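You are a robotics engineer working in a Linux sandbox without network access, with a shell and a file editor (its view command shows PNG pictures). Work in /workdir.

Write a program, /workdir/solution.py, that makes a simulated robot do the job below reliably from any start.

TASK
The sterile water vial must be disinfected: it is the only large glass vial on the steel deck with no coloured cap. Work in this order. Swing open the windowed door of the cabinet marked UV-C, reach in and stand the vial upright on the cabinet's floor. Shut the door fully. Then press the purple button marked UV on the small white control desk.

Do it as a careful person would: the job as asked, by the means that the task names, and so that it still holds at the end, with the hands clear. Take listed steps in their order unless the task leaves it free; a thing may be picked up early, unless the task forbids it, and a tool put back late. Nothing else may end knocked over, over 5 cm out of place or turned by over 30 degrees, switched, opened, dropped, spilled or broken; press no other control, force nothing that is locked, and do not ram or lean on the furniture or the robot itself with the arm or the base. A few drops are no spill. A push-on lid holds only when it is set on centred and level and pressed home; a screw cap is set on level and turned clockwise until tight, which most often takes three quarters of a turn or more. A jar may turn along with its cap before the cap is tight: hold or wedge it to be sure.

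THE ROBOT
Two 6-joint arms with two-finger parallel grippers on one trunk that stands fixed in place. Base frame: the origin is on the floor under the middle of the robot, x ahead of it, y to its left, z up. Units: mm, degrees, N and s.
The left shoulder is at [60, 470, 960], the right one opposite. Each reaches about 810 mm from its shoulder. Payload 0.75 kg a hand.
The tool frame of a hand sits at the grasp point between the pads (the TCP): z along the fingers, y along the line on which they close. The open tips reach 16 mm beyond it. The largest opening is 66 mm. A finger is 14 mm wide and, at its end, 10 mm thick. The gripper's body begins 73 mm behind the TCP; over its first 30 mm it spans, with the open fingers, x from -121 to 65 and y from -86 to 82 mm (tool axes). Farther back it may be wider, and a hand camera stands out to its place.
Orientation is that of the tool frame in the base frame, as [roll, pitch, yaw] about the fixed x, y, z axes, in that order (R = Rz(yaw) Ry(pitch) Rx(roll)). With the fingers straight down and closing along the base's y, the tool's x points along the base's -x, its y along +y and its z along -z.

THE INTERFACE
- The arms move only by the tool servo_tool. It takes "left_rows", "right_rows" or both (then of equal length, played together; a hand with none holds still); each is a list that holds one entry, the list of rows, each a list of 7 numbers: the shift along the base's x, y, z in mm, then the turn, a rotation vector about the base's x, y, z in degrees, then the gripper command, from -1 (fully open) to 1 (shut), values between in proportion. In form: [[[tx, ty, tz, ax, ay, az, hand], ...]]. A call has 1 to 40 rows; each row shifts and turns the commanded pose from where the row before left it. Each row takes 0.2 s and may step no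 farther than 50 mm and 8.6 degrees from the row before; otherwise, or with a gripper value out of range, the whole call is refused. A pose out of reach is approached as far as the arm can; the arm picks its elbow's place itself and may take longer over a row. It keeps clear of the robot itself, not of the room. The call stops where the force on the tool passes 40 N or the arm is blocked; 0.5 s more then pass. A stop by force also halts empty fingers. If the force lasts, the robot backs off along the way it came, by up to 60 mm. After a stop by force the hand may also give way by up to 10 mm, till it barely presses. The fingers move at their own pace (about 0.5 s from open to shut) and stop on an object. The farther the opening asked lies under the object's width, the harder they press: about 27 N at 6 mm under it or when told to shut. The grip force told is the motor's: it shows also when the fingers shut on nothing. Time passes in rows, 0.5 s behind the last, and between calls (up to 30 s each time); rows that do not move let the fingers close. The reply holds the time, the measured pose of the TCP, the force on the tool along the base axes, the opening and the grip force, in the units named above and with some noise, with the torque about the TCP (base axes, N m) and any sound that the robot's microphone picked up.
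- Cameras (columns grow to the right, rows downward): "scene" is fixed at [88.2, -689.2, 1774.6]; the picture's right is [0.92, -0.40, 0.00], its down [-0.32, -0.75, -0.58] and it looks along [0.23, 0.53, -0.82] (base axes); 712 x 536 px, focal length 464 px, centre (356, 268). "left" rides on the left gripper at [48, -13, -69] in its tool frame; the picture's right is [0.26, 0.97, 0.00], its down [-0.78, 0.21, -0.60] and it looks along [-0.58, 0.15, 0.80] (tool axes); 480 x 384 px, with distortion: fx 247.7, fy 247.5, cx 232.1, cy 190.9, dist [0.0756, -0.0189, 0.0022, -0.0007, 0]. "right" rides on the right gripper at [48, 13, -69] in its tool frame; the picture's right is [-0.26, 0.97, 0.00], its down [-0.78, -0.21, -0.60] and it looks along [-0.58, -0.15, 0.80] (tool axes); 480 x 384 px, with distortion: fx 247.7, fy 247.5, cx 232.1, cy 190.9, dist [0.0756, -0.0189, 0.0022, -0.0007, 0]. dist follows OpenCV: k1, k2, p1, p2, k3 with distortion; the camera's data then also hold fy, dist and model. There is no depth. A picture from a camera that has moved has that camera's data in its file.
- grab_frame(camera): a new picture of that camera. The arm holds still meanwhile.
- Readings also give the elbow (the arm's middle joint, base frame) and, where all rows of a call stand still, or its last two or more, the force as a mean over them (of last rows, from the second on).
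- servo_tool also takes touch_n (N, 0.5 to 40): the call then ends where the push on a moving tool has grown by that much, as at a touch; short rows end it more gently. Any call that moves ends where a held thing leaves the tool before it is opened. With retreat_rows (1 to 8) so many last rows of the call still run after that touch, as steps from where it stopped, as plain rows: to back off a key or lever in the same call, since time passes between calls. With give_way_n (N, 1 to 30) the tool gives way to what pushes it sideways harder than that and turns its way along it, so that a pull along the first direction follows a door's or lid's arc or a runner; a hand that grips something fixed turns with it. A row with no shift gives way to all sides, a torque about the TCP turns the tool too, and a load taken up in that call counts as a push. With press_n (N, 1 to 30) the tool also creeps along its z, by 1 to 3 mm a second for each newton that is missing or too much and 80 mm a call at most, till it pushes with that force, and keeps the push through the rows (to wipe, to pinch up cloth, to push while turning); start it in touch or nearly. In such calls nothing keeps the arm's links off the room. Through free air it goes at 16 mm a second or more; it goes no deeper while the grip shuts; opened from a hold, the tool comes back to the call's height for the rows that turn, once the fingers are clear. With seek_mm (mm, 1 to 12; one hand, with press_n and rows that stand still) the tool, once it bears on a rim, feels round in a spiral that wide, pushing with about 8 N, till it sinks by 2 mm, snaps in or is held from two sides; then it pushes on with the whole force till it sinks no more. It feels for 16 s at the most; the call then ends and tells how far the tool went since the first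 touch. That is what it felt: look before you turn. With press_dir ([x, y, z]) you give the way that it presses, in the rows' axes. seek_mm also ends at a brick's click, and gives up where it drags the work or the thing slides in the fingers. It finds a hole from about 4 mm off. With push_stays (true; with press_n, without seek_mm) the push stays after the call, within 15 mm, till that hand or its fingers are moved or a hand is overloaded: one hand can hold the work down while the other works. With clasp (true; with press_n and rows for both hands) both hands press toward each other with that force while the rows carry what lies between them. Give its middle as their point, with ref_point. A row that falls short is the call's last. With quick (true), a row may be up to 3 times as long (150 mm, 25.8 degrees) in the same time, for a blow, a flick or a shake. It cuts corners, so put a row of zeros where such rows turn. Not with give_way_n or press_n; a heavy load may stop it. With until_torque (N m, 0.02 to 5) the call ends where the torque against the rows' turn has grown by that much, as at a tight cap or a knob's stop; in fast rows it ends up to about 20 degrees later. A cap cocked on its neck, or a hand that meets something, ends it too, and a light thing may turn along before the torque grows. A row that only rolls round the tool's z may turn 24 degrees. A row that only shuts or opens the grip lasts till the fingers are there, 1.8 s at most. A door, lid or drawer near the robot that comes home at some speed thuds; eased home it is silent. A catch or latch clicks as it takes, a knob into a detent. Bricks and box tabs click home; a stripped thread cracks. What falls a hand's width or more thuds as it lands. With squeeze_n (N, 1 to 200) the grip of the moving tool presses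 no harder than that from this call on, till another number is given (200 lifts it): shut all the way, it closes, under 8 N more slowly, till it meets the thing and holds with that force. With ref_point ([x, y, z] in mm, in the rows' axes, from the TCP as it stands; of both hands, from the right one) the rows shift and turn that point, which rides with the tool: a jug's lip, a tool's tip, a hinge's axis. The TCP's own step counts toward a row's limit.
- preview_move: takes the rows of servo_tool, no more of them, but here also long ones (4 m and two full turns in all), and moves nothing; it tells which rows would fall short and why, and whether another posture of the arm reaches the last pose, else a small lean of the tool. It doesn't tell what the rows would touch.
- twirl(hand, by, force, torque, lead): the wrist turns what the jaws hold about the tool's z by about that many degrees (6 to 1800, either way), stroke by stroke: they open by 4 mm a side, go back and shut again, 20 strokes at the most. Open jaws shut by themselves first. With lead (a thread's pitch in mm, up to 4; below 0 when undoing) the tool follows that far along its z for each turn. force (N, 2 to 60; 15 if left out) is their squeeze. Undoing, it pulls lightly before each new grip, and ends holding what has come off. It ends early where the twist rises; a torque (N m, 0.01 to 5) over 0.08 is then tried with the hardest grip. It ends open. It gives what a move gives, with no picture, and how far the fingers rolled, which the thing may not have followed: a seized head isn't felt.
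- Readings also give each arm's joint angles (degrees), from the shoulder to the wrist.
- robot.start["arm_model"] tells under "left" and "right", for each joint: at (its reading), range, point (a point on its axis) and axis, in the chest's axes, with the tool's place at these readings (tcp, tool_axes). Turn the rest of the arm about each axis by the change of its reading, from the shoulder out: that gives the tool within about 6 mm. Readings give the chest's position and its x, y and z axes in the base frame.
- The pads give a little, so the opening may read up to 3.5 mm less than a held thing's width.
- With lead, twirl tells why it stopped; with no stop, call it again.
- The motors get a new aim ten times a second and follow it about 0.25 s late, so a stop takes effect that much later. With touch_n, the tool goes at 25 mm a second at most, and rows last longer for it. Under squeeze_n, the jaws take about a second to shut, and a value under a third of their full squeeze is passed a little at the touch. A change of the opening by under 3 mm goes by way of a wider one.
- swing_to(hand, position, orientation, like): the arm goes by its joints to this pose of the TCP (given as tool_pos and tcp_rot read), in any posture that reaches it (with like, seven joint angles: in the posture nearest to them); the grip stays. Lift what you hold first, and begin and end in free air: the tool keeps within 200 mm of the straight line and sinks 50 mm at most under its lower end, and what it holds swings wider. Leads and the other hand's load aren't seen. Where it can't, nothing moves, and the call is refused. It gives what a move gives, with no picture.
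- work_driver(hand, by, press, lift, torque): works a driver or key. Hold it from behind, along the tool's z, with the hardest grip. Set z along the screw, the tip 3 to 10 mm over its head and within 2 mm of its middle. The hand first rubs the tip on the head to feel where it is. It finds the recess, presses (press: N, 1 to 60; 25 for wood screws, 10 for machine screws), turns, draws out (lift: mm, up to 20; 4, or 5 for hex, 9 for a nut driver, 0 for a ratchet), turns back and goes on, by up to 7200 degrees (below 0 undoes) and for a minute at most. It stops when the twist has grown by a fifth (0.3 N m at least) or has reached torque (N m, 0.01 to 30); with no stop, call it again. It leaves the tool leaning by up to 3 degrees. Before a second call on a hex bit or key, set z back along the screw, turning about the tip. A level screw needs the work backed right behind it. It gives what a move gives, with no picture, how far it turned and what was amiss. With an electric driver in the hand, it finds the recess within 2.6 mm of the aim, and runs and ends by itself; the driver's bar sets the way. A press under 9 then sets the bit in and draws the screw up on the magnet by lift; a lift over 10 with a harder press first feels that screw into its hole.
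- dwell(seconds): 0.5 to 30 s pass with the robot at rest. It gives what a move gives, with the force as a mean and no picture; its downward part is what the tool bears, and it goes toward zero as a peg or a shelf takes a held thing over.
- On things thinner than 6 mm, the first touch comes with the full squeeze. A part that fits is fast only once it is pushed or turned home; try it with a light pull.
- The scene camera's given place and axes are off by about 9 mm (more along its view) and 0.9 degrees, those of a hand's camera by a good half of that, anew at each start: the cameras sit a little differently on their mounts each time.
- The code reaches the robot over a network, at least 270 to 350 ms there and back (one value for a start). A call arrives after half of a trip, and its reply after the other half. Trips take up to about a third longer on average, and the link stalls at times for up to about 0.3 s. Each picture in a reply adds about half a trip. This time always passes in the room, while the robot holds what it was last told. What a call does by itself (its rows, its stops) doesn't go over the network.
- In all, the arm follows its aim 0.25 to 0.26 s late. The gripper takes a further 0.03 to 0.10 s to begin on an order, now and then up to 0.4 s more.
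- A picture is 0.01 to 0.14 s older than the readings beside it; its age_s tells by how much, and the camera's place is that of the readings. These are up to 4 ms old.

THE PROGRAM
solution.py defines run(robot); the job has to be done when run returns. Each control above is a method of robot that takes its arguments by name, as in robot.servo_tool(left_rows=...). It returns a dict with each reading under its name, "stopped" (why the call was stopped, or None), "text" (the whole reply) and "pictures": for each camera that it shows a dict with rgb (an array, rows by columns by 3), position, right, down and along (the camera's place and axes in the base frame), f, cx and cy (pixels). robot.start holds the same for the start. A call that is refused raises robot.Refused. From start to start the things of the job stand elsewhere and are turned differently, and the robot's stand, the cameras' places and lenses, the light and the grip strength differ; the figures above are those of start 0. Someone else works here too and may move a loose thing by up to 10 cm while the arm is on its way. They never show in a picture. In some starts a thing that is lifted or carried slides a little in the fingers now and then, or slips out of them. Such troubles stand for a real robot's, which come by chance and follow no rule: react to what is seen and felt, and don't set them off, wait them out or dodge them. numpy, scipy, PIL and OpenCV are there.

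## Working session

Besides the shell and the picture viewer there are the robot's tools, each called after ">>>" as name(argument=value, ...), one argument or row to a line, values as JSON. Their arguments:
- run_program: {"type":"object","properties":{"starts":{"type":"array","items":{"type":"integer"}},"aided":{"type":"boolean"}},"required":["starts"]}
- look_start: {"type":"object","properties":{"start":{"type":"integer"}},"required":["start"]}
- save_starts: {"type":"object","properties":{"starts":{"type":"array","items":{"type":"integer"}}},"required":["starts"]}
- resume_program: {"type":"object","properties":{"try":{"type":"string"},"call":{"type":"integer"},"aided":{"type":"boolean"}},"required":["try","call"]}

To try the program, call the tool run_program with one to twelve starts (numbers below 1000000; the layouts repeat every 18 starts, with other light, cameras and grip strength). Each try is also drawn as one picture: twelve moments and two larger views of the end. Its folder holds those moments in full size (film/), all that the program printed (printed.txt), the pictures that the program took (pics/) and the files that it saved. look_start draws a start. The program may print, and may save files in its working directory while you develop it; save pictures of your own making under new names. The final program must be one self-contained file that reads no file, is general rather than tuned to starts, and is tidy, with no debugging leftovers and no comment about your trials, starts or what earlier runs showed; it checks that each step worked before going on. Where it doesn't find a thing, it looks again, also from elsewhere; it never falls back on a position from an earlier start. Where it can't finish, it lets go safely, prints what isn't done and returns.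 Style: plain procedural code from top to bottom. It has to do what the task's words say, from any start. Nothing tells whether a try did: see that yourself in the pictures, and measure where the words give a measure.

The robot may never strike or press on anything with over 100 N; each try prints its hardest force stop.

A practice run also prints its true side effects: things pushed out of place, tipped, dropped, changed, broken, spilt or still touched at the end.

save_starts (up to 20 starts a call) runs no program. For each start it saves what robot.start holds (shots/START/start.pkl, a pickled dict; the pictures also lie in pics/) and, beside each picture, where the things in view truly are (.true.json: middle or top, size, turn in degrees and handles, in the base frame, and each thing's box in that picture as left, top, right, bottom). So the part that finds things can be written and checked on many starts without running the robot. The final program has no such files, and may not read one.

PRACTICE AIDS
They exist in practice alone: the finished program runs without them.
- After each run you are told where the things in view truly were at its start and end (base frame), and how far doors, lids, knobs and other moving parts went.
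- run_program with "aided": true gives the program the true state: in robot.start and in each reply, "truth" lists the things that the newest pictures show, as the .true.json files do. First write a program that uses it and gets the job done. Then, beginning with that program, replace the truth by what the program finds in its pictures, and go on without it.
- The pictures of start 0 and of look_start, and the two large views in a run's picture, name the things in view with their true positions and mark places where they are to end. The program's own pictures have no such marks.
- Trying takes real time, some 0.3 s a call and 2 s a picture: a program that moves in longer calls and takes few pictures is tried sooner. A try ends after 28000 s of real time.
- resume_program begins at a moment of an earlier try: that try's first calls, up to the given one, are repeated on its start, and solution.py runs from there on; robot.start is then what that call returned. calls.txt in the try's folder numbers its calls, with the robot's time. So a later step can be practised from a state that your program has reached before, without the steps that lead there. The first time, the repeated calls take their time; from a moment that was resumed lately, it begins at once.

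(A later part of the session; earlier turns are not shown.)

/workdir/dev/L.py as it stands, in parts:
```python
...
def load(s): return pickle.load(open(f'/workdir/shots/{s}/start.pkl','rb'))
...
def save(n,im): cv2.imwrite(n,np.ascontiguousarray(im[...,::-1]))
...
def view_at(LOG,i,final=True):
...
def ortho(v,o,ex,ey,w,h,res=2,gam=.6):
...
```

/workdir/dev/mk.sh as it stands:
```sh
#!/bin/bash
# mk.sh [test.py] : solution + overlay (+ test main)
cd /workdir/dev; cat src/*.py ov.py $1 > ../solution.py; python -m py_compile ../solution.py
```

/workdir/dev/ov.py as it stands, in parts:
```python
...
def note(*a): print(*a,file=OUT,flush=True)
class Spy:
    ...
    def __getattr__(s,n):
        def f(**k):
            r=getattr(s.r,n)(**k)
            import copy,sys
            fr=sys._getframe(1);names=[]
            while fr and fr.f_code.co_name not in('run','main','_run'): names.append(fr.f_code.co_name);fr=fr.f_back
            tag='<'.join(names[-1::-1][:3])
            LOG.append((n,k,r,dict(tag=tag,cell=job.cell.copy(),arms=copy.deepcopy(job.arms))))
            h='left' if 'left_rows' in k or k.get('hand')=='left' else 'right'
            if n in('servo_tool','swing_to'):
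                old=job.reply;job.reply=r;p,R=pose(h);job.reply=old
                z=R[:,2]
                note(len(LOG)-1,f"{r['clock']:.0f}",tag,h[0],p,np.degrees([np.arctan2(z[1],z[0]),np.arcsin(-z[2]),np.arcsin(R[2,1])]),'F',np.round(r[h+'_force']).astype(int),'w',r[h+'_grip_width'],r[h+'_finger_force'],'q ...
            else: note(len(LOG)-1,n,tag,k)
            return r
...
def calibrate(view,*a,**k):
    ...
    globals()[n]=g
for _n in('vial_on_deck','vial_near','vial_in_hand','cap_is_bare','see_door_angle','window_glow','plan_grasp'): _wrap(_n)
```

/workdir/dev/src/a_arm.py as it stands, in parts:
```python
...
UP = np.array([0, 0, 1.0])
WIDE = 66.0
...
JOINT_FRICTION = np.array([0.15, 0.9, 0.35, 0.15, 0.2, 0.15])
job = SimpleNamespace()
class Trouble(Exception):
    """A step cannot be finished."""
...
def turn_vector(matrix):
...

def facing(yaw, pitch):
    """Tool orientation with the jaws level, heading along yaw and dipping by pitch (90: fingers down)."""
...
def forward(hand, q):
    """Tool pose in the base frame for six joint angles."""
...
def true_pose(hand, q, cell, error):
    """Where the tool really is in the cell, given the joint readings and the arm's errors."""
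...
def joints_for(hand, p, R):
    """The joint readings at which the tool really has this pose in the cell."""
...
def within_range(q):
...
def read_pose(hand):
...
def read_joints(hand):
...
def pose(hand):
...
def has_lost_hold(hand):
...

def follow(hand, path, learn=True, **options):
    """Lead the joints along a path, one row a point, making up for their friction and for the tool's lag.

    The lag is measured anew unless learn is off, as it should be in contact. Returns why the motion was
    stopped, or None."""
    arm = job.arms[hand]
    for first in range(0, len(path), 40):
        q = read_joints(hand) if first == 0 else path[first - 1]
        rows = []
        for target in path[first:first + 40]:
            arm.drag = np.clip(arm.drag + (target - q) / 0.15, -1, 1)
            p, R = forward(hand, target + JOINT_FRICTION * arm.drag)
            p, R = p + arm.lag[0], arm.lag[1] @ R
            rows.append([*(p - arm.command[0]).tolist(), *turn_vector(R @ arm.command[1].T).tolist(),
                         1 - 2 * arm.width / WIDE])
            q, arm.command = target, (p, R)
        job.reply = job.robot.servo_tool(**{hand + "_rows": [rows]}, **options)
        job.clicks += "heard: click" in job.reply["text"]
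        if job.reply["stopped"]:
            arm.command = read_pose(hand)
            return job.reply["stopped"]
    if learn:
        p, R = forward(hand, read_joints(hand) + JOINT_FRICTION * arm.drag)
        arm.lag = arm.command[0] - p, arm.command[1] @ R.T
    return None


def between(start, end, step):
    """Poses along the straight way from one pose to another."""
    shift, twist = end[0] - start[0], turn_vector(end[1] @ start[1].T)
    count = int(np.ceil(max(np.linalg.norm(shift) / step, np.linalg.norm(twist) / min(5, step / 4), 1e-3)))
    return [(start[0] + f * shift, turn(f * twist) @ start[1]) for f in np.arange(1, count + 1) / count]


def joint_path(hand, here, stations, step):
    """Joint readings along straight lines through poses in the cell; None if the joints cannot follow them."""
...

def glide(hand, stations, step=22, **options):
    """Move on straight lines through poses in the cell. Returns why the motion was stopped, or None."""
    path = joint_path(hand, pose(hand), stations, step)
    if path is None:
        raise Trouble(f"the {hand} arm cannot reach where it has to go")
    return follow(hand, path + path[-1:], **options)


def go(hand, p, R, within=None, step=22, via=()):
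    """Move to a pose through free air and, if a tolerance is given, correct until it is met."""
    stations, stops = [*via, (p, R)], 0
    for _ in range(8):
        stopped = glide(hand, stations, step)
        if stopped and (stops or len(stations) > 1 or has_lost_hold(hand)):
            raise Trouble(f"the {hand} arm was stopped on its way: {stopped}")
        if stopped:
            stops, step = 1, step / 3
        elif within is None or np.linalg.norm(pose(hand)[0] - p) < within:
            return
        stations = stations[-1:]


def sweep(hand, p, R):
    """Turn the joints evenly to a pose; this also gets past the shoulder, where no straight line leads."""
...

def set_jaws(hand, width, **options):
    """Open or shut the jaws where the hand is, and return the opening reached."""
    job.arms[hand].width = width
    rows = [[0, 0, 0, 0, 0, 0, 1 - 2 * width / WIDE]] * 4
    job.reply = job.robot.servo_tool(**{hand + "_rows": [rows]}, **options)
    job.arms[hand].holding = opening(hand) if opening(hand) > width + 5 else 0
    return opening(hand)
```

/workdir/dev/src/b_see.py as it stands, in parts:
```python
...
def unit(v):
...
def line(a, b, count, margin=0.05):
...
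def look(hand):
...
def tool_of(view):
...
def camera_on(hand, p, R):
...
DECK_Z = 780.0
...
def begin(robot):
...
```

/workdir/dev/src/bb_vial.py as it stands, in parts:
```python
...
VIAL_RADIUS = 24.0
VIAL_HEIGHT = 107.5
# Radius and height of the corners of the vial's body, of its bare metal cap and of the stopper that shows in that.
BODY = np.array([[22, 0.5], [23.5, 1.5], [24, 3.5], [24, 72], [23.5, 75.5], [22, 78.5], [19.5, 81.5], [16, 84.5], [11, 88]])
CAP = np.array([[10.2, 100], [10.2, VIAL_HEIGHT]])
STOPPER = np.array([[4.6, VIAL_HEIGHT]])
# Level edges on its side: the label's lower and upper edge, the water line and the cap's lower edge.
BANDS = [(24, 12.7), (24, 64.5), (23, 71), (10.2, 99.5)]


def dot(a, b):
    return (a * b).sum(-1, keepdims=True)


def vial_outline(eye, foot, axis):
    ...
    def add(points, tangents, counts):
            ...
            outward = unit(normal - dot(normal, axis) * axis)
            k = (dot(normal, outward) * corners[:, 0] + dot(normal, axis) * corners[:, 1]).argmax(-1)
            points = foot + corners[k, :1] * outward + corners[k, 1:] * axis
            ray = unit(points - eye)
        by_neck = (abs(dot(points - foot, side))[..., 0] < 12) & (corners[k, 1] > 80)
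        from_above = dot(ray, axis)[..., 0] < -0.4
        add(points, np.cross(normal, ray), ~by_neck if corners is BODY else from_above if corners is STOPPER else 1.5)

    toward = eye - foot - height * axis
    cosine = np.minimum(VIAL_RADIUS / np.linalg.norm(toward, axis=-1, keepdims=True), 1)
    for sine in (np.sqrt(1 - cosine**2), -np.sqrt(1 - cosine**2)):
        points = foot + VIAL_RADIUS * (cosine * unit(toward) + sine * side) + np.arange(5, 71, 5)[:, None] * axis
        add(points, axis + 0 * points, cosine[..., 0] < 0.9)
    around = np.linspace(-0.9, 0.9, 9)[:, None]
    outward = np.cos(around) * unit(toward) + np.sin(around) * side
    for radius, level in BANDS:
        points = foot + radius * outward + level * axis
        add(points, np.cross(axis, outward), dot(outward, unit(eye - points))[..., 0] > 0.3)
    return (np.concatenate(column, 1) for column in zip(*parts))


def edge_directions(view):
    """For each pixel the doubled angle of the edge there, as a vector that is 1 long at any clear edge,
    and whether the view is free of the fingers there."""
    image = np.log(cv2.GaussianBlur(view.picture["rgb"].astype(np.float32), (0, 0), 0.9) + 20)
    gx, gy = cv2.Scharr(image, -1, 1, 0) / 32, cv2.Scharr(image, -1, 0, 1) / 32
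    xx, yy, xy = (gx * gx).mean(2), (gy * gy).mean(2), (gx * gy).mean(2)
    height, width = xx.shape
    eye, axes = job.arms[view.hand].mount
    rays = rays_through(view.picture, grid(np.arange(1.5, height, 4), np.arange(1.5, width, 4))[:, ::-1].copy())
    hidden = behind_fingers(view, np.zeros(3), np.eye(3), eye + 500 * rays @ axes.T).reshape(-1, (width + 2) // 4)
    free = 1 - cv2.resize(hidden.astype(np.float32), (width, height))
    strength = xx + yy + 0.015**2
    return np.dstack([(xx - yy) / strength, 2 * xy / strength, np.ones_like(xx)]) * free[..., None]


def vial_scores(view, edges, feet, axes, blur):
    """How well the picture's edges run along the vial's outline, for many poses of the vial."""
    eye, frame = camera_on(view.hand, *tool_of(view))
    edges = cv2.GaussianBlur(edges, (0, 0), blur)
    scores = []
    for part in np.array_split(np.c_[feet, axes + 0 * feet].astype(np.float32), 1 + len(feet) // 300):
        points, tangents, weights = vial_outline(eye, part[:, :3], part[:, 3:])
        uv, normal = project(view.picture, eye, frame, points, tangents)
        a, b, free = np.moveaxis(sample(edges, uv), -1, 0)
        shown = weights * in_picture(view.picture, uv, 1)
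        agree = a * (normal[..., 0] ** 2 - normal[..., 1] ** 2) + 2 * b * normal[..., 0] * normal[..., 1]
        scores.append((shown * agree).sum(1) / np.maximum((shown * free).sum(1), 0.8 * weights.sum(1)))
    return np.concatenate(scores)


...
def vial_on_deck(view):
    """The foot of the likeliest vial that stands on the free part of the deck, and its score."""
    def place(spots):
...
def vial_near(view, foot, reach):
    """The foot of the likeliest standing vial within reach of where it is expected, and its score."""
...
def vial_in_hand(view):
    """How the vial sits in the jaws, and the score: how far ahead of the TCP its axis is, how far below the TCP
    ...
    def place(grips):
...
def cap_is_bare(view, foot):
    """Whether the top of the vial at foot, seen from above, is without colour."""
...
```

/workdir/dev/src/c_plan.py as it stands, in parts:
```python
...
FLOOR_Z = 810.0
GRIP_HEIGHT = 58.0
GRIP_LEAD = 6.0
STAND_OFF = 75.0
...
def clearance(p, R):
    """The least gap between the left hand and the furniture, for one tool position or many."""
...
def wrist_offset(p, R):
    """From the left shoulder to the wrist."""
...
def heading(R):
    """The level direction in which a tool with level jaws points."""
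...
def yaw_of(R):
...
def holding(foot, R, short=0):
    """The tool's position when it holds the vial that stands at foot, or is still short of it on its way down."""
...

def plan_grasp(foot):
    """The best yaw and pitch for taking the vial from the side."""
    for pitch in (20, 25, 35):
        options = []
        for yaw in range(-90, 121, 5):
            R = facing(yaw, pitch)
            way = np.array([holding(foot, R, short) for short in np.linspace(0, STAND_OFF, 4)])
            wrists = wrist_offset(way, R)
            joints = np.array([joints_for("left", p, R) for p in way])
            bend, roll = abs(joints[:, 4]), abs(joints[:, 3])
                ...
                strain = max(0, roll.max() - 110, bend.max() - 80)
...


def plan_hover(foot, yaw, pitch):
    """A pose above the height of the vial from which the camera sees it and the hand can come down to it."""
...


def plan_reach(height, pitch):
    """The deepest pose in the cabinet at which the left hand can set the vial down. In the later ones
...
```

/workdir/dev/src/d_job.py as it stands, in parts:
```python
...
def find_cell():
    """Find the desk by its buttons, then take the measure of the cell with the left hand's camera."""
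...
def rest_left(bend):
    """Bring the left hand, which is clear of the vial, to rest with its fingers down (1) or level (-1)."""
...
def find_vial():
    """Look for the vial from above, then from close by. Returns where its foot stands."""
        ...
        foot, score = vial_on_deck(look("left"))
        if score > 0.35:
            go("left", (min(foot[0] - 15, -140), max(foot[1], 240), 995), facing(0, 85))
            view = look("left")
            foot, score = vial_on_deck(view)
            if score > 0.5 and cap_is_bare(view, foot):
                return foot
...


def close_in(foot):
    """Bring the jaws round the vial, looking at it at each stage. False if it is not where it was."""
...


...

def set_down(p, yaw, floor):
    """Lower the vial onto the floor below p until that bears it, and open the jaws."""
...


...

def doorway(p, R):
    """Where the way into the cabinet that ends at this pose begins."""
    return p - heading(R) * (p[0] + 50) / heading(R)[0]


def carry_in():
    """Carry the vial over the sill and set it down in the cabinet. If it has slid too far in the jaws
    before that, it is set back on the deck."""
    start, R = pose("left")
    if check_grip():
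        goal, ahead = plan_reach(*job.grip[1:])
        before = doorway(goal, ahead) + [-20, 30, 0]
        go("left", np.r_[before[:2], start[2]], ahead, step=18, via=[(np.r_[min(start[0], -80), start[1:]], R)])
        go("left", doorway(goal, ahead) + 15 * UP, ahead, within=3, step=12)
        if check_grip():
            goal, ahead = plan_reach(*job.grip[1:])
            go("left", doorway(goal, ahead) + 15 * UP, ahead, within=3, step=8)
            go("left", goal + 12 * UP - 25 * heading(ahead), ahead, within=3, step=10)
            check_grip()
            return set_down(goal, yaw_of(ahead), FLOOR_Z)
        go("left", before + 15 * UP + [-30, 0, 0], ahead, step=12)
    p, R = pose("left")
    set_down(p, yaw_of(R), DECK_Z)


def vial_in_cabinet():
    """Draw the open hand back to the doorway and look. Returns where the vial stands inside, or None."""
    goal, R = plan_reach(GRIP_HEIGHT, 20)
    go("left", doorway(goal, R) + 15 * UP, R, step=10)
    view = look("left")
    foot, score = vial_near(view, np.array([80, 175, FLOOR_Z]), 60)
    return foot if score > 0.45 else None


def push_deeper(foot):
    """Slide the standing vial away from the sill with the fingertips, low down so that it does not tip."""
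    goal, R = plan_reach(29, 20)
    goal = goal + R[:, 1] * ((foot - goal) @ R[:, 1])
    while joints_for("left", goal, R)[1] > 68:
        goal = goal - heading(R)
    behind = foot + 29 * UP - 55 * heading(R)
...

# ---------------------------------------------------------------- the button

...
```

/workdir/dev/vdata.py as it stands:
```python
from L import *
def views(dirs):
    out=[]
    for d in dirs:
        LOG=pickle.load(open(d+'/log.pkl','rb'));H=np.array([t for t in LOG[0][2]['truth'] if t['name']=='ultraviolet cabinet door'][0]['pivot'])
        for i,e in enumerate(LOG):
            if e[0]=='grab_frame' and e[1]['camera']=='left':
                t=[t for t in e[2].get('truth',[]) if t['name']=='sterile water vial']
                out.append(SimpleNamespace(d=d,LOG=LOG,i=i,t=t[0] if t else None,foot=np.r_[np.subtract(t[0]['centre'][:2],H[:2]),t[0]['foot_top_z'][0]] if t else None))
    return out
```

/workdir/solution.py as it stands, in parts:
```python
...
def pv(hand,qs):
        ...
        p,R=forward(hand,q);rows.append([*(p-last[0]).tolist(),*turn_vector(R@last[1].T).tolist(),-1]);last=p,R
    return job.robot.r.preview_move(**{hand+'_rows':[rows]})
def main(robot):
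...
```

View /tmp/a.png

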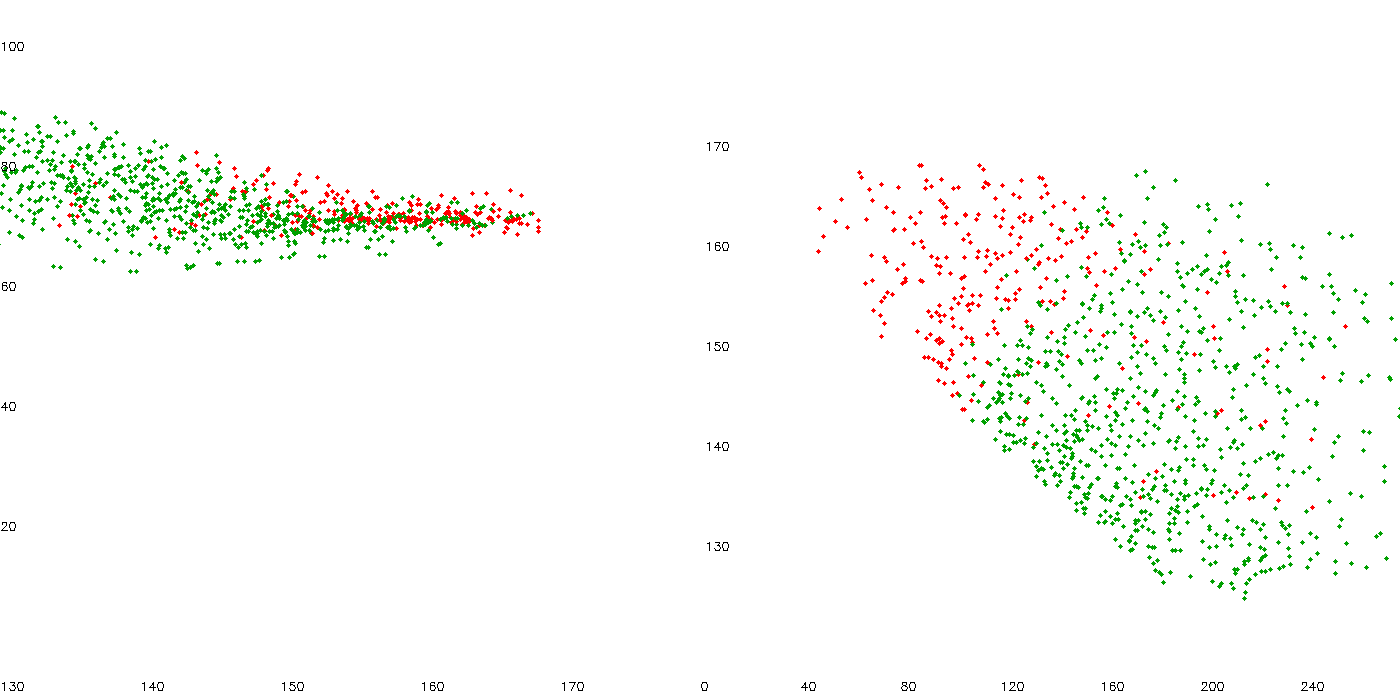

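```bash
cd /workdir/dev; python - <<'E'
import pickle,glob
for d in sorted(glob.glob('/workdir/runs/01[1-4]*')):
    LOG=pickle.load(open(d+'/log.pkl','rb'))
    print(d[-11:],[(i,e[3]['tag'][-22:],[l[l.index('(row')+1:][-75:] for l in e[2]['text'].split('\n') if 'out of reach' in l]) for i,e in enumerate(LOG) if 'out of reach' in e[2]['text']][:3])
E
python - <<'E'
s=open('/workdir/dev/src/bb_vial.py').read()
i=s.index('    toward = eye - foot');j=s.index('def edge_directions')
s=s[:i]+'''    toward = eye - foot - height * axis
    for radius, weight in SIDES:
        cosine = np.minimum(radius / np.linalg.norm(toward, axis=-1, keepdims=True), 1)
        for sine in (np.sqrt(1 - cosine**2), -np.sqrt(1 - cosine**2)):
            points = foot + radius * (cosine * unit(toward) + sine * side) + np.arange(5, 71, 5)[:, None] * axis
            add(points, axis + 0 * points, weight * (cosine[..., 0] < 0.9))

    for radius, level, reach, weight in BANDS:
        around = np.linspace(-reach, reach, int(9 * reach) + 1)[:, None]
        outward = np.cos(around) * unit(toward) + np.sin(around) * side
        points = foot + radius * outward + level * axis
        add(points, np.cross(axis, outward), weight * ((reach > 2) | (dot(outward, unit(eye - points))[..., 0] > 0.3)))
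    return (np.concatenate(column, 1) for column in zip(*parts))


'''+s[j:]
s=s.replace("BANDS = [(24, 12.7), (24, 64.5), (23, 71), (10.2, 99.5)]","BANDS = [(24, 12.7, 0.9, 1), (24, 64.5, 0.9, 1), (23, 71, 0.9, 1), (10.2, 99.5, 0.9, 1)]\nSIDES = [(24, 1)]")
open('/workdir/dev/src/bb_vial.py','w').write(s)
E
cat > v9.py <<'E'
from vdata import *
V=views(['/workdir/runs/012_start%d'%s for s in (16,14,0,1)]+['/workdir/runs/011_start13','/workdir/runs/014_start3'])
ims=[]
for v in V:
    w=view_at(v.LOG,v.i)
    if v.foot is None or not(40<w.width<55) or tool_of(w)[0][0]>-40 or tool_of(w)[0][1]>300: continue
    p,R=tool_of(w);eye,axes=camera_on('left',p,R)
    s=unit(np.cross(v.foot-eye,UP));im=ortho(w,v.foot-32*s+115*UP,s,-UP,64,100,res=4.5,gam=.7)
    for k in range(-30,31,2): cv2.line(im,(int((k+32)*4.5),225),(int((k+32)*4.5),229+6*(k%10==0)),(255,255,0))
    ims.append(im)
save('/tmp/a.png',np.hstack(ims))
E
python v9.py
```

```text
011_start13 []
/012_start0 []
/012_start1 []
012_start14 []
012_start16 []
/013_start3 []
/013_start5 []
/014_start3 []
/014_start5 [(45, 'ide<take_vial<close_in', ["ow 6: the arm would meet the robot's body; short by 7.0 mm and 2.0 degrees)"]), (46, 'ide<take_vial<close_in', ["ow 1: the arm would meet the robot's body; short by 6.0 mm and 3.0 degrees)"]), (47, 'ide<take_vial<close_in', ["ow 1: the arm would meet the robot's body; short by 6.0 mm and 3.0 degrees)"])]
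```

View /tmp/a.png

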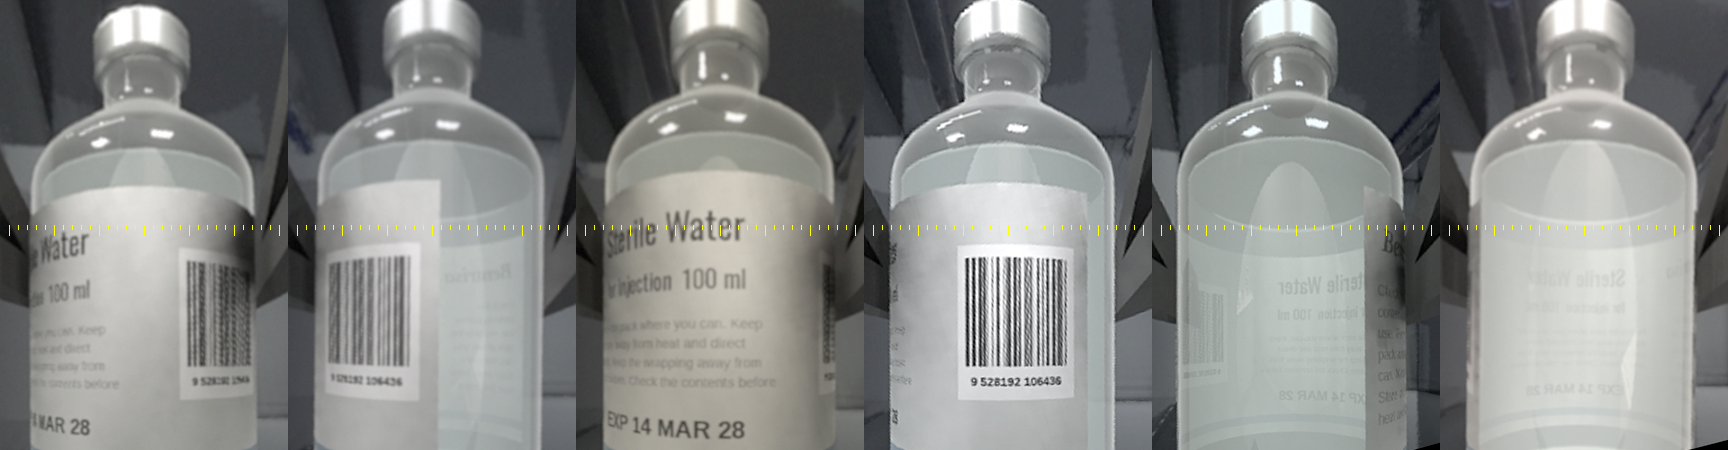

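```bash
cd /workdir/dev; cat > v5.py <<'E'
import L
from vdata import *
V=views(['/workdir/runs/012_start%d'%s for s in (16,14,0,1)]+['/workdir/runs/011_start13','/workdir/runs/014_start3'])
H=[];S=[]
for v in V:
    w=view_at(v.LOG,v.i);p,R=tool_of(w)
    if v.foot is None or v.t['tilt']>2: continue
    if 40<w.width<55: H.append((v,np.array([(v.foot-p)@heading(R),p[2]-v.foot[2],np.degrees(np.arcsin(-R[2,2]))-v.t['tilt']*0])))
    elif w.width>60 and v.foot[2]<785 and p[2]<950 and np.linalg.norm(p-v.foot)<195 and (p[2]<900 or R[2,2]<-.5): S.append(v)
print(len(H),len(S))
B=L.BODY.copy()
lab=lambda r,w:[(r,12.7,.9,w),(r,64.5,.9,w),(10.2,99.5,.9,1)]
for name,r,sides,bands in (('old',24,[(24,1)],lab(24,1)+[(23,71,.9,1)]),
   ('r23.5',23.5,[(23.5,1)],lab(23.7,1)+[(21.7,71,.9,1)]),
   ('r23.5 circ',23.5,[(23.5,1)],lab(23.7,.6)+[(21.7,71,3,.8)]),
   ('r23.7 inner circ',23.7,[(23.7,1),(21.7,.5)],lab(23.7,.6)+[(21.7,71,3,.8)]),
   ('r23 circ',23,[(23,1)],lab(23.7,.6)+[(21.7,71,3,.8)]),):
  L.BODY=B*[r/24,1];L.SIDES=sides;L.BANDS=bands
  E=[]
  for v,t in H:
    g,s=vial_in_hand(view_at(v.LOG,v.i));E.append([*(g-t),s])
  E=np.array(E);print(name,'hand mean',E[:,:3].mean(0),'sd',E[:,:3].std(0),'max',abs(E[:,:3]).max(0),'score %.2f min %.2f'%(E[:,3].mean(),E[:,3].min()))
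  E=[]
  for v in S:
    w=view_at(v.LOG,v.i);g,s=vial_near(w,v.foot+1,30);d=unit((v.foot-tool_of(w)[0]+60*heading(tool_of(w)[1]))*[1,1,0]);E.append([(g-v.foot)@d,np.cross(d,g-v.foot)[2],g[2]-780,s])
  E=np.array(E);print('    side mean',E[:,:3].mean(0),'sd',E[:,:3].std(0),'max',abs(E[:,:3]).max(0),'score %.2f min %.2f'%(E[:,3].mean(),E[:,3].min()))
E
python v5.py
```

```text
22 20
old hand mean [ 2.2 -2.8 -2.4] sd [2.  3.3 2.3] max [6.9 8.6 7.3] score 0.56 min 0.39
    side mean [4.2 1.8 1.2] sd [3.9 2.4 2.1] max [16.  7.  5.] score 0.48 min 0.34
r23.5 hand mean [ 2.  -2.3 -1.8] sd [2.3 2.4 1.5] max [7.  7.5 6.4] score 0.53 min 0.40
    side mean [3.4 1.8 1.1] sd [3.8 2.7 1.8] max [11.9  9.5  4.2] score 0.45 min 0.33
r23.5 circ hand mean [ 1.5 -1.6 -1.4] sd [1.9 1.5 0.7] max [6.3 3.7 2.9] score 0.49 min 0.41
    side mean [4.  1.6 1.2] sd [5.4 2.7 1.8] max [19.8  9.2  4. ] score 0.46 min 0.37
r23.7 inner circ hand mean [ 1.2 -1.7 -1.9] sd [1.5 1.9 1. ] max [4.4 7.1 5.9] score 0.45 min 0.36
    side mean [1.5 1.4 0.6] sd [2.8 2.  1.7] max [9.  4.6 3.2] score 0.43 min 0.34
r23 circ hand mean [ 0.8 -1.3 -1.9] sd [1.4 1.3 0.6] max [3.3 2.9 2.9] score 0.48 min 0.38
    side mean [2.4 1.7 0.7] sd [4.7 2.5 1.9] max [13.2  9.2  4. ] score 0.44 min 0.32
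```

```bash
cd /workdir/dev; python - <<'E'
s=open('src/bb_vial.py').read()
i=s.index('# Radius and height');j=s.index('def dot')
s=s[:i]+'''# Radius and height of the corners of the vial's body, of its bare metal cap and of the stopper that shows in that.
BODY = np.array([[21.5, 0.5], [23, 1.5], [23.5, 3.5], [23.5, 72], [23, 75.5], [21.5, 78.5], [19, 81.5], [15.7, 84.5],
                 [11, 88]])
CAP = np.array([[10.2, 100], [10.2, VIAL_HEIGHT]])
STOPPER = np.array([[4.6, VIAL_HEIGHT]])
# Radius and weight of the upright edges of the glass and of the water.
SIDES = [(23.5, 1), (21.5, 0.5)]
# Radius, height, half angle and weight of the label's edges, the cap's lower edge and the water line.
BANDS = [(23.7, 12.7, 0.9, 0.6), (23.7, 64.5, 0.9, 0.6), (10.2, 99.5, 0.9, 1), (21.7, 71, 3, 0.8)]


'''+s[j:]
s=s.replace('0.8 * weights.sum(1)','0.7 * weights.sum(1)')
open('src/bb_vial.py','w').write(s)

s=open('src/a_arm.py').read()
i=s.index('def follow');j=s.index('def between')
s=s[:i]+'''def row_between(start, end, width):
    return [*(end[0] - start[0]).tolist(), *turn_vector(end[1] @ start[1].T).tolist(), 1 - 2 * width / WIDE]


def command_for(hand, q):
    """The pose to ask for so that the joints come to q, in spite of their friction and the tool's lag."""
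    arm = job.arms[hand]
    p, R = forward(hand, q + JOINT_FRICTION * arm.drag)
    return p + arm.lag[0], arm.lag[1] @ R


def follow(hand, path, learn=True):
    """Lead the joints along a path, one row a point. The tool's lag is measured anew unless learn is off,
    as it should be in contact. Returns why the motion was stopped, or None."""
    arm = job.arms[hand]
    for first in range(0, len(path), 40):
        q = read_joints(hand) if first == 0 else path[first - 1]
        rows = []
        for target in path[first:first + 40]:
            arm.drag = np.clip(arm.drag + (target - q) / 0.15, -1, 1)
            command = command_for(hand, target)
            rows.append(row_between(arm.command, command, arm.width))
            q, arm.command = target, command
        job.reply = job.robot.servo_tool(**{hand + "_rows": [rows]})
        job.clicks += "heard: click" in job.reply["text"]
        if job.reply["stopped"]:
            arm.command = read_pose(hand)
            return job.reply["stopped"]
        if "out of reach" in job.reply["text"]:
            arm.command = command_for(hand, read_joints(hand))
            return "out of reach"
    if learn:
        p, R = forward(hand, read_joints(hand) + JOINT_FRICTION * arm.drag)
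        arm.lag = np.clip(arm.command[0] - p, -25, 25), arm.command[1] @ R.T
    return None


def in_reach(hand, path):
    """Whether the robot expects to get along a path of joint readings without meeting itself."""
    poses = [job.arms[hand].command] + [forward(hand, q) for q in path]
    rows = [row_between(start, end, WIDE) for start, end in zip(poses, poses[1:])]
    return "fall short" not in job.robot.preview_move(**{hand + "_rows": [rows]})["text"]


'''+s[j:]
s=s.replace("def glide(hand, stations, step=22, **options):","def glide(hand, stations, step=22, learn=True):").replace("path + path[-1:], **options)","path + path[-1:], learn)")
s=s.replace("def set_jaws(hand, width, **options):","def set_jaws(hand, width):").replace('[rows]}, **options)','[rows]})')
s=s.replace('''        stations = stations[-1:]
''','''        stations = stations[-1:]
    if np.linalg.norm(pose(hand)[0] - p) > 10:
        raise Trouble(f"the {hand} hand did not come to its place")
''')
open('src/a_arm.py','w').write(s)

s=open('src/c_plan.py').read()
i=s.index('def plan_grasp');j=s.index('def plan_hover')
s=s[:i]+s[j:]
s=s.rstrip()+'''


def doorway(p, R):
    """Where the way into the cabinet that ends at this pose begins."""
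    return p - heading(R) * (p[0] + 50) / heading(R)[0]


def way_to_door(p, R, pitch):
    """The poses by which the lifted vial gets past the desk and before the cabinet."""
    goal, ahead = plan_reach(GRIP_HEIGHT, pitch)
    x, y, _ = doorway(goal, ahead)
    return [(np.r_[min(p[0], -80), p[1:]], R), (np.array([x - 20, y + 30, p[2]]), ahead)]


def grasp_choices(foot, pitch):
    """The yaws at which the left hand has room to take the vial from the side, best first."""
    choices = []
    for yaw in range(-120, 121, 5):
        R = facing(yaw, pitch)
        way = np.array([holding(foot, R, short) for short in np.linspace(0, STAND_OFF, 4)])
        joints = np.array([joints_for("left", p, R) for p in way])
        bend, roll = abs(joints[:, 4]), abs(joints[:, 3])
        if (within_range(joints) and bend.min() > 25 and np.hypot(*wrist_offset(way, R).T[:2]).min() > 160
                and joints[:, 2].min() > 50 and (gap := clearance(way, R).min()) > 6):
            strain = max(0, roll.max() - 110, bend.max() - 80)
            choices.append((min(gap, 18) - 0.05 * abs(yaw) - 0.1 * strain, yaw))
    return [yaw for _, yaw in sorted(choices, reverse=True)]


def plan_grasp(foot, margin):
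    """Yaw and pitch of the best grasp that the arm can come to and carry away from, with a margin to its body."""
    for pitch in (20, 25, 35):
        for yaw in grasp_choices(foot, pitch):
            R, hover = facing(yaw, pitch), plan_hover(foot, yaw, pitch)
            tight = foot - margin * np.array([1, 0, 1])
            lifted = holding(foot, R) + 15 * UP
            stations = [(holding(tight, R, STAND_OFF), R), (holding(tight, R), R), (lifted, R)]
            stations += way_to_door(lifted, R, pitch)
            way_down = joint_path("left", hover, stations, 20)
            way_over = np.linspace(read_joints("left"), joints_for("left", *hover), 13)[1:]
            if (way_down is not None and within_range(way_over)
                    and min(clearance(*true_pose("left", q, job.cell, job.arms["left"].error)) for q in way_over) > 20
                    and in_reach("left", [*way_over, *way_down[::len(way_down) // 28 + 1]])):
                return yaw, pitch
    raise Trouble("the vial stands where the left hand cannot take it")


'''
open('src/c_plan.py','w').write(s)

s=open('src/d_job.py').read()
i=s.index('def close_in');j=s.index('def set_down')
s=s[:i]+'''def confirm_vial(foot, reach, wary):
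    """Look from the side whether the vial still stands at foot. Returns its place, set right mainly across
    the line of sight, or None. Unless wary, only a clear sight of it elsewhere counts against the place."""
    seen, score = vial_near(look("left"), foot, reach)
    ahead = heading(pose("left")[1])
    if np.linalg.norm(seen - foot) < 18 and score > 0.28:
        return foot + (seen - foot) * [1, 1, 0] - 0.7 * ahead * ((seen - foot) @ ahead)
    return None if wary or score > 0.4 else foot


def close_in(foot, margin, wary):
    """Bring the jaws round the vial, looking at it at each stage. False if it is no longer there."""
    yaw, pitch = plan_grasp(foot, margin)
    R = facing(yaw, pitch)
    sweep("left", *plan_hover(foot, yaw, pitch))
    foot = confirm_vial(foot, 60, wary)
    for short in (STAND_OFF, 35, 0):
        if foot is not None:
            go("left", holding(foot, R, short), R, within=2.5, step=12 if short > 50 else 8)
            foot = confirm_vial(foot, 30, wary)
    job.grip = np.array([GRIP_LEAD, pose("left")[0][2] - DECK_Z, pitch])
    return foot is not None


def take_vial():
    """Find the vial, grip it from the side and lift it off the deck."""
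    before = np.zeros(3)
    for _ in range(5):
        foot = find_vial()
        rest_left(-1)
        go("left", (-170, 400, 1010), facing(-10, 45))
        calibrate(look("left"), None)
        go("left", (-170, 400, 1010), facing(-10, 20))
        if close_in(foot, 8, wary=np.linalg.norm(foot - before) > 8):
            if abs(set_jaws("left", 0) - 2 * VIAL_RADIUS) < 5:
                p, R = pose("left")
                return go("left", p + 15 * UP, R, step=6)
            set_jaws("left", WIDE)
        before = foot
    raise Trouble("the vial could not be gripped")


def check_grip():
    """See whether the vial has slid in the jaws. True if the grip is still a sound one."""
    if has_lost_hold("left"):
        raise Trouble("the vial slipped out of the fingers")
    grip, score = vial_in_hand(look("left"))
    change = grip - job.grip
    if score > 0.33:
        job.grip += change * [abs(change[0]) > 6, change[1] > 2, abs(change[2]) > 7]
    lead, height, pitch = job.grip
    return -10 < lead < 17 and height < 71 and 10 < pitch < 40


'''+s[j:]
i=s.index('def doorway');j=s.index('def vial_in_cabinet')
s=s[:i]+'''def carry_in():
    """Carry the vial over the sill and set it down in the cabinet. If it has slid too far in the jaws
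    before that, it is set back on the deck."""
    if check_grip():
        p, R = pose("left")
        via, before = way_to_door(np.r_[p[:2], DECK_Z + 15 + job.grip[1]], R, job.grip[2])
        go("left", *before, step=18, via=[via])
        goal, R = plan_reach(*job.grip[1:])
        go("left", doorway(goal, R) + 15 * UP, R, within=3, step=12)
        if check_grip():
            goal, R = plan_reach(*job.grip[1:])
            go("left", doorway(goal, R) + 15 * UP, R, within=3, step=8)
            go("left", goal + 12 * UP - 25 * heading(R), R, within=3, step=10)
            check_grip()
            return set_down(goal, yaw_of(R), FLOOR_Z)
        go("left", doorway(goal, R) + [-50, 30, 15], R, step=12)
    p, R = pose("left")
    set_down(p, yaw_of(R), DECK_Z)


'''+s[j:]
s=s.replace("if score > 0.35:\n            go(\"left\", (min","if score > 0.33:\n            go(\"left\", (min").replace("score > 0.5 and cap","score > 0.45 and cap").replace("foot if score > 0.45 else None","foot if score > 0.38 else None")
open('src/d_job.py','w').write(s)
E
cat > v2.py <<'E'
from vdata import *
V=views(['/workdir/runs/012_start%d'%s for s in (16,14,0,1)]+['/workdir/runs/011_start13','/workdir/runs/014_start3','/workdir/runs/014_start5'])
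top=[];side=[];cab=[]
for v in V:
    if v.foot is None: continue
    w=view_at(v.LOG,v.i);p,R=tool_of(w)
    if w.width<60: continue
    if R[2,2]<-.95 and v.foot[2]<785:
        g,s=vial_on_deck(w);top.append((np.linalg.norm(g-v.foot)<8,p[2]<1020,s,cap_is_bare(w,g)))
    elif v.foot[2]<785 and p[2]<950 and np.linalg.norm(p-v.foot)<200 and (p[2]<900 or R[2,2]<-.5):
        g,s=vial_near(w,v.foot+1,30)
        fs=[vial_near(w,v.foot+o,15)[1] for o in (45*R[:,1],-45*R[:,1],45*heading(R),-40*heading(R))]
        side.append((p[2],s,*fs))
    elif v.foot[2]>805 and p[0]<-30 and p[1]<260:
        g,s=vial_near(w,np.array([80,175,810.]),60);cab.append((*(g-v.foot),s*100))
top=np.array(top,float);np.set_printoptions(precision=2)
for a,b in((1,1),(1,0),(0,0),(0,1)): print('top right',a,'close',b,np.sort(top[(top[:,0]==a)&(top[:,1]==b),2]))
print(top[top[:,0]==1,3].all());print(np.array(side).T);print(np.array(cab))
E
python v2.py
cat > u4.py <<'E'
def main(robot):
    begin(robot);find_cell();rest_left(-1);job.door_open=True;go("left", (-170, 400, 1010), facing(-10, 20))
    for x in(-265,-240,-215,-185,-157,-120,-80,-45):
        row=[]
        for y in(180,260,340,420,500,560,616,670,730):
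            n=len(LOG)
            try: r='%4d/%d'%_pg(np.array([x,y,780.]),8)
            except Trouble: r='   none'
            row.append(r+'(%2d)'%(len(LOG)-n))
        note('TAB',x,*row)
E
sed -i "s/^for _n in/_pg=plan_grasp\nfor _n in/" ov.py; sed -i "s/            else: note(len(LOG)-1,n,tag,k)/            else: note(len(LOG)-1,n,tag,k if n=='grab_frame' else r['text'][:60])/" ov.py; ./mk.sh u4.py
```

```text
top right 1 close 1 [0.53 0.55 0.63 0.64 0.66 0.67 0.67 0.68 0.68 0.7 ]
top right 1 close 0 [0.31 0.35 0.36 0.46 0.49 0.52 0.52 0.52 0.56 0.56 0.57 0.58 0.59 0.6  0.62 0.62 0.65 0.67 0.68 0.69 0.69 0.74]
top right 0 close 0 [0.21 0.22 0.23]
top right 0 close 1 []
True
[[873.95 854.98 839.34 873.98 853.8  839.92 873.76 853.7  838.53 873.62 855.43 839.36 871.43 853.59 837.48 945.52 943.38 872.01 853.65 840.22 945.73 887.18 887.02
  886.82]
 [  0.34   0.34   0.32   0.58   0.5    0.43   0.43   0.35   0.34   0.5    0.46   0.49   0.49   0.47   0.43   0.43   0.45   0.38   0.38   0.4    0.47   0.44   0.44
    0.44]
 [  0.18   0.11   0.2    0.34   0.34   0.21   0.24   0.16   0.12   0.14   0.26   0.16   0.22   0.28   0.28   0.26   0.28   0.17   0.21   0.19   0.15   0.2    0.21
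    0.19]
 [  0.14   0.17   0.16   0.3    0.31   0.3    0.27   0.19   0.21   0.32   0.2    0.23   0.24   0.25   0.18   0.13   0.13   0.17   0.18   0.2    0.17   0.25   0.27
    0.26]
 [  0.35   0.27   0.23   0.36   0.29   0.27   0.35   0.25   0.19   0.36   0.3    0.36   0.36   0.26   0.25   0.26   0.28   0.35   0.28   0.21   0.31   0.22   0.23
    0.23]
 [  0.24   0.19   0.23   0.32   0.24   0.23   0.28   0.25   0.14   0.41   0.3    0.16   0.28   0.22   0.08   0.25   0.25   0.31   0.27   0.19   0.23   0.31   0.31
    0.32]]
[[  3.7   -2.6    0.2   52.52]
 [  6.4    1.3    2.4   61.03]
 [ -4.1    0.9    0.8   58.19]
 [  7.8    1.4    1.2   56.91]
 [-10.7    1.6   -1.2   49.86]]
```

>>> run_program(
  starts=[5],
  aided=true,
)

```text
start 5: the program ran to its end; ended at 46 s after 82 calls; force stops 0; side effects: none; picture: runs/016_start5/film.png
truly, at the start (base frame, mm): ultraviolet cabinet door middle [500.0, -35.0, 930.0], turned to 0.0 degrees (shut 0.0, open 120.0); sterile water vial middle [337.0, 431.0, 833.0], turned -79.0 degrees; ultraviolet start button middle [511.0, 236.0, 822.0], slid to -0.0 (shut 0.0, open 4.0); label print button middle [511.0, 196.0, 822.0], slid to -0.0 (shut 0.0, open 4.0); carousel index button middle [511.0, 277.0, 822.0], slid to -0.0 (shut 0.0, open 4.0); right mixer button middle [511.0, 318.0, 822.0], slid to -0.0 (shut 0.0, open 4.0); left mixer button middle [511.0, 359.0, 822.0], slid to -0.0 (shut 0.0, open 4.0); mix time dial middle [573.0, 260.0, 828.0], turned to -60.0 degrees (shut -60.0, open 60.0); cell power switch middle [583.0, 350.0, 838.0], turned to 22.0 degrees (shut -22.0, open 22.0); spray bottle trigger middle [695.0, 260.0, 960.0], turned to -0.0 degrees (shut 0.0, open 20.0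); flip cap middle [553.0, 482.0, 893.0], turned -96.0 degrees
truly, at the end (base frame, mm): ultraviolet cabinet door middle [500.0, -35.0, 930.0], turned to 0.0 degrees (shut 0.0, open 120.0); sterile water vial middle [337.0, 431.0, 833.0], turned -79.0 degrees; ultraviolet start button middle [511.0, 236.0, 822.0], slid to -0.0 (shut 0.0, open 4.0); label print button middle [511.0, 196.0, 822.0], slid to -0.0 (shut 0.0, open 4.0); carousel index button middle [511.0, 277.0, 822.0], slid to -0.0 (shut 0.0, open 4.0); right mixer button middle [511.0, 318.0, 822.0], slid to -0.0 (shut 0.0, open 4.0); left mixer button middle [511.0, 359.0, 822.0], slid to -0.0 (shut 0.0, open 4.0); mix time dial middle [573.0, 260.0, 828.0], turned to -60.0 degrees (shut -60.0, open 60.0); cell power switch middle [583.0, 350.0, 838.0], turned to 22.0 degrees (shut -22.0, open 22.0); flip cap middle [553.0, 482.0, 893.0], turned -96.0 degrees; right cell drawer middle [341.0, 130.0, 635.0], slid to 0.0 (shut 0.0, open 360.0); large meropenem vial middle [553.0, 482.0, 837.0], turned -96.0 degrees; spray bottle middle [700.0, 230.0, 892.0], turned -80.0 degrees; flip cap middle [564.0, 550.0, 893.0], turned -111.0 degrees; large ampicillin vial middle [564.0, 550.0, 837.0], turned -111.0 degrees
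truly, parts that move: ultraviolet cabinet door turns from 0 (shut) to 120 (open) degrees: 0 at the start, 0 to 0 on the way, 0 at the end; ultraviolet start button slides from 0 (shut) to 4 (open) mm: -0 at the start, -0 to -0 on the way, -0 at the end; label print button slides from 0 (shut) to 4 (open) mm: -0 at the start, -0 to -0 on the way, -0 at the end; carousel index button slides from 0 (shut) to 4 (open) mm: -0 at the start, -0 to -0 on the way, -0 at the end; right mixer button slides from 0 (shut) to 4 (open) mm: -0 at the start, -0 to -0 on the way, -0 at the end; left mixer button slides from 0 (shut) to 4 (open) mm: -0 at the start, -0 to -0 on the way, -0 at the end; mix time dial turns from -60 (shut) to 60 (open) degrees: -60 at the start, -60 to -60 on the way, -60 at the end; cell power switch turns from -22 (shut) to 22 (open) degrees: 22 at the start, 22 to 22 on the way, 22 at the end
```

```bash
cd /workdir/dev; grep TAB ../runs/016_start5/out.txt; python - <<'E'
s=open('src/d_job.py').read()
i=s.index('def vial_in_cabinet');j=s.index('# ---------------------------------------------------------------- the button')
s=s[:i]+'''def draw_back():
    """Draw the hand back from the vial in the cabinet and look. Returns where the vial stands, or None."""
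    p, R = pose("left")
    R = facing(yaw_of(R), 20)
    go("left", p - 55 * heading(R) + 3 * UP, R, step=8)
    set_jaws("left", WIDE)
    go("left", np.r_[(p - 55 * heading(R))[:2], FLOOR_Z + 65], R, step=8)
    foot, score = vial_near(look("left"), np.r_[(p + 20 * heading(R))[:2], FLOOR_Z], 45)
    return foot if score > 0.38 else None


def push_deeper(foot):
    """Slide the standing vial away from the sill with the fingertips, low down so that it does not tip."""
    goal, R = plan_reach(29, 20)
    goal = goal + R[:, 1] * ((foot - goal) @ R[:, 1])
    while joints_for("left", goal, R)[1] > 68:
        goal = goal - heading(R)
    set_jaws("left", 22)
    go("left", foot + 29 * UP - 55 * heading(R), R, within=3, step=8)
    go("left", goal, R, step=5)


def stand_vial_inside():
    for _ in range(4):
        try:
            take_vial()
            carry_in()
        except Trouble:
            if not has_lost_hold("left"):
                raise
            set_jaws("left", WIDE)
        if pose("left")[0][0] < -20:
            continue
        foot = draw_back()
        if foot is not None and foot[0] < 65:
            push_deeper(foot)
            foot = draw_back()
        p, R = pose("left")
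        go("left", (-130, 330, 980), facing(-5, 20), via=[(doorway(p, R) + 20 * UP, R)])
        if foot is not None and foot[0] > 45:
            return rest_left(1)
    raise Trouble("the vial kept slipping in the fingers")


'''+s[j:]
open('src/d_job.py','w').write(s)
E
./mk.sh
```

```text
TAB -265    none( 0)    none( 0)    none( 0)    none( 0)    none( 0)    none( 0)    none( 0)    none( 0)    none( 0)
TAB -240 -115/20( 1) -115/20( 1) -115/20( 1) -115/20( 1) -115/20( 1) -115/20( 1) -110/20( 1)  100/20( 1)  110/20( 1)
TAB -215 -100/20( 1) -100/20( 1) -100/20( 1) -100/20( 1) -100/20( 1) -100/20( 1) -100/20( 1)   95/20( 1)   95/20( 1)
TAB -185  -75/20( 1)  -75/20( 1)  -75/20( 1)  -75/20( 1)  -80/20( 2)  -75/20( 1)  -75/20( 1)   75/20( 1)   75/20( 1)
TAB -157  -55/20( 1)  -55/20( 1)  -65/20( 1)  -70/20( 1)  -65/20( 1)   45/20( 3)   45/20( 1)   55/20( 3)   60/20( 2)
TAB -120  -35/20( 1)  -35/20( 1)  -35/20( 1)   25/20( 1)   25/20( 1)   25/20( 1)   30/20( 2)   40/20( 3)  -35/20( 1)
TAB -80    0/20( 1)    0/20( 1)    0/20( 1)    0/20( 1)    0/20( 1)   10/20( 1)   20/20( 1)  -25/20( 1)  -15/20( 1)
TAB -45    0/20( 1)    0/20( 1)    0/20( 1)    0/20( 1)    0/20( 1)    5/20( 1)   15/20( 1)  -20/20( 1)  -10/20( 1)
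```

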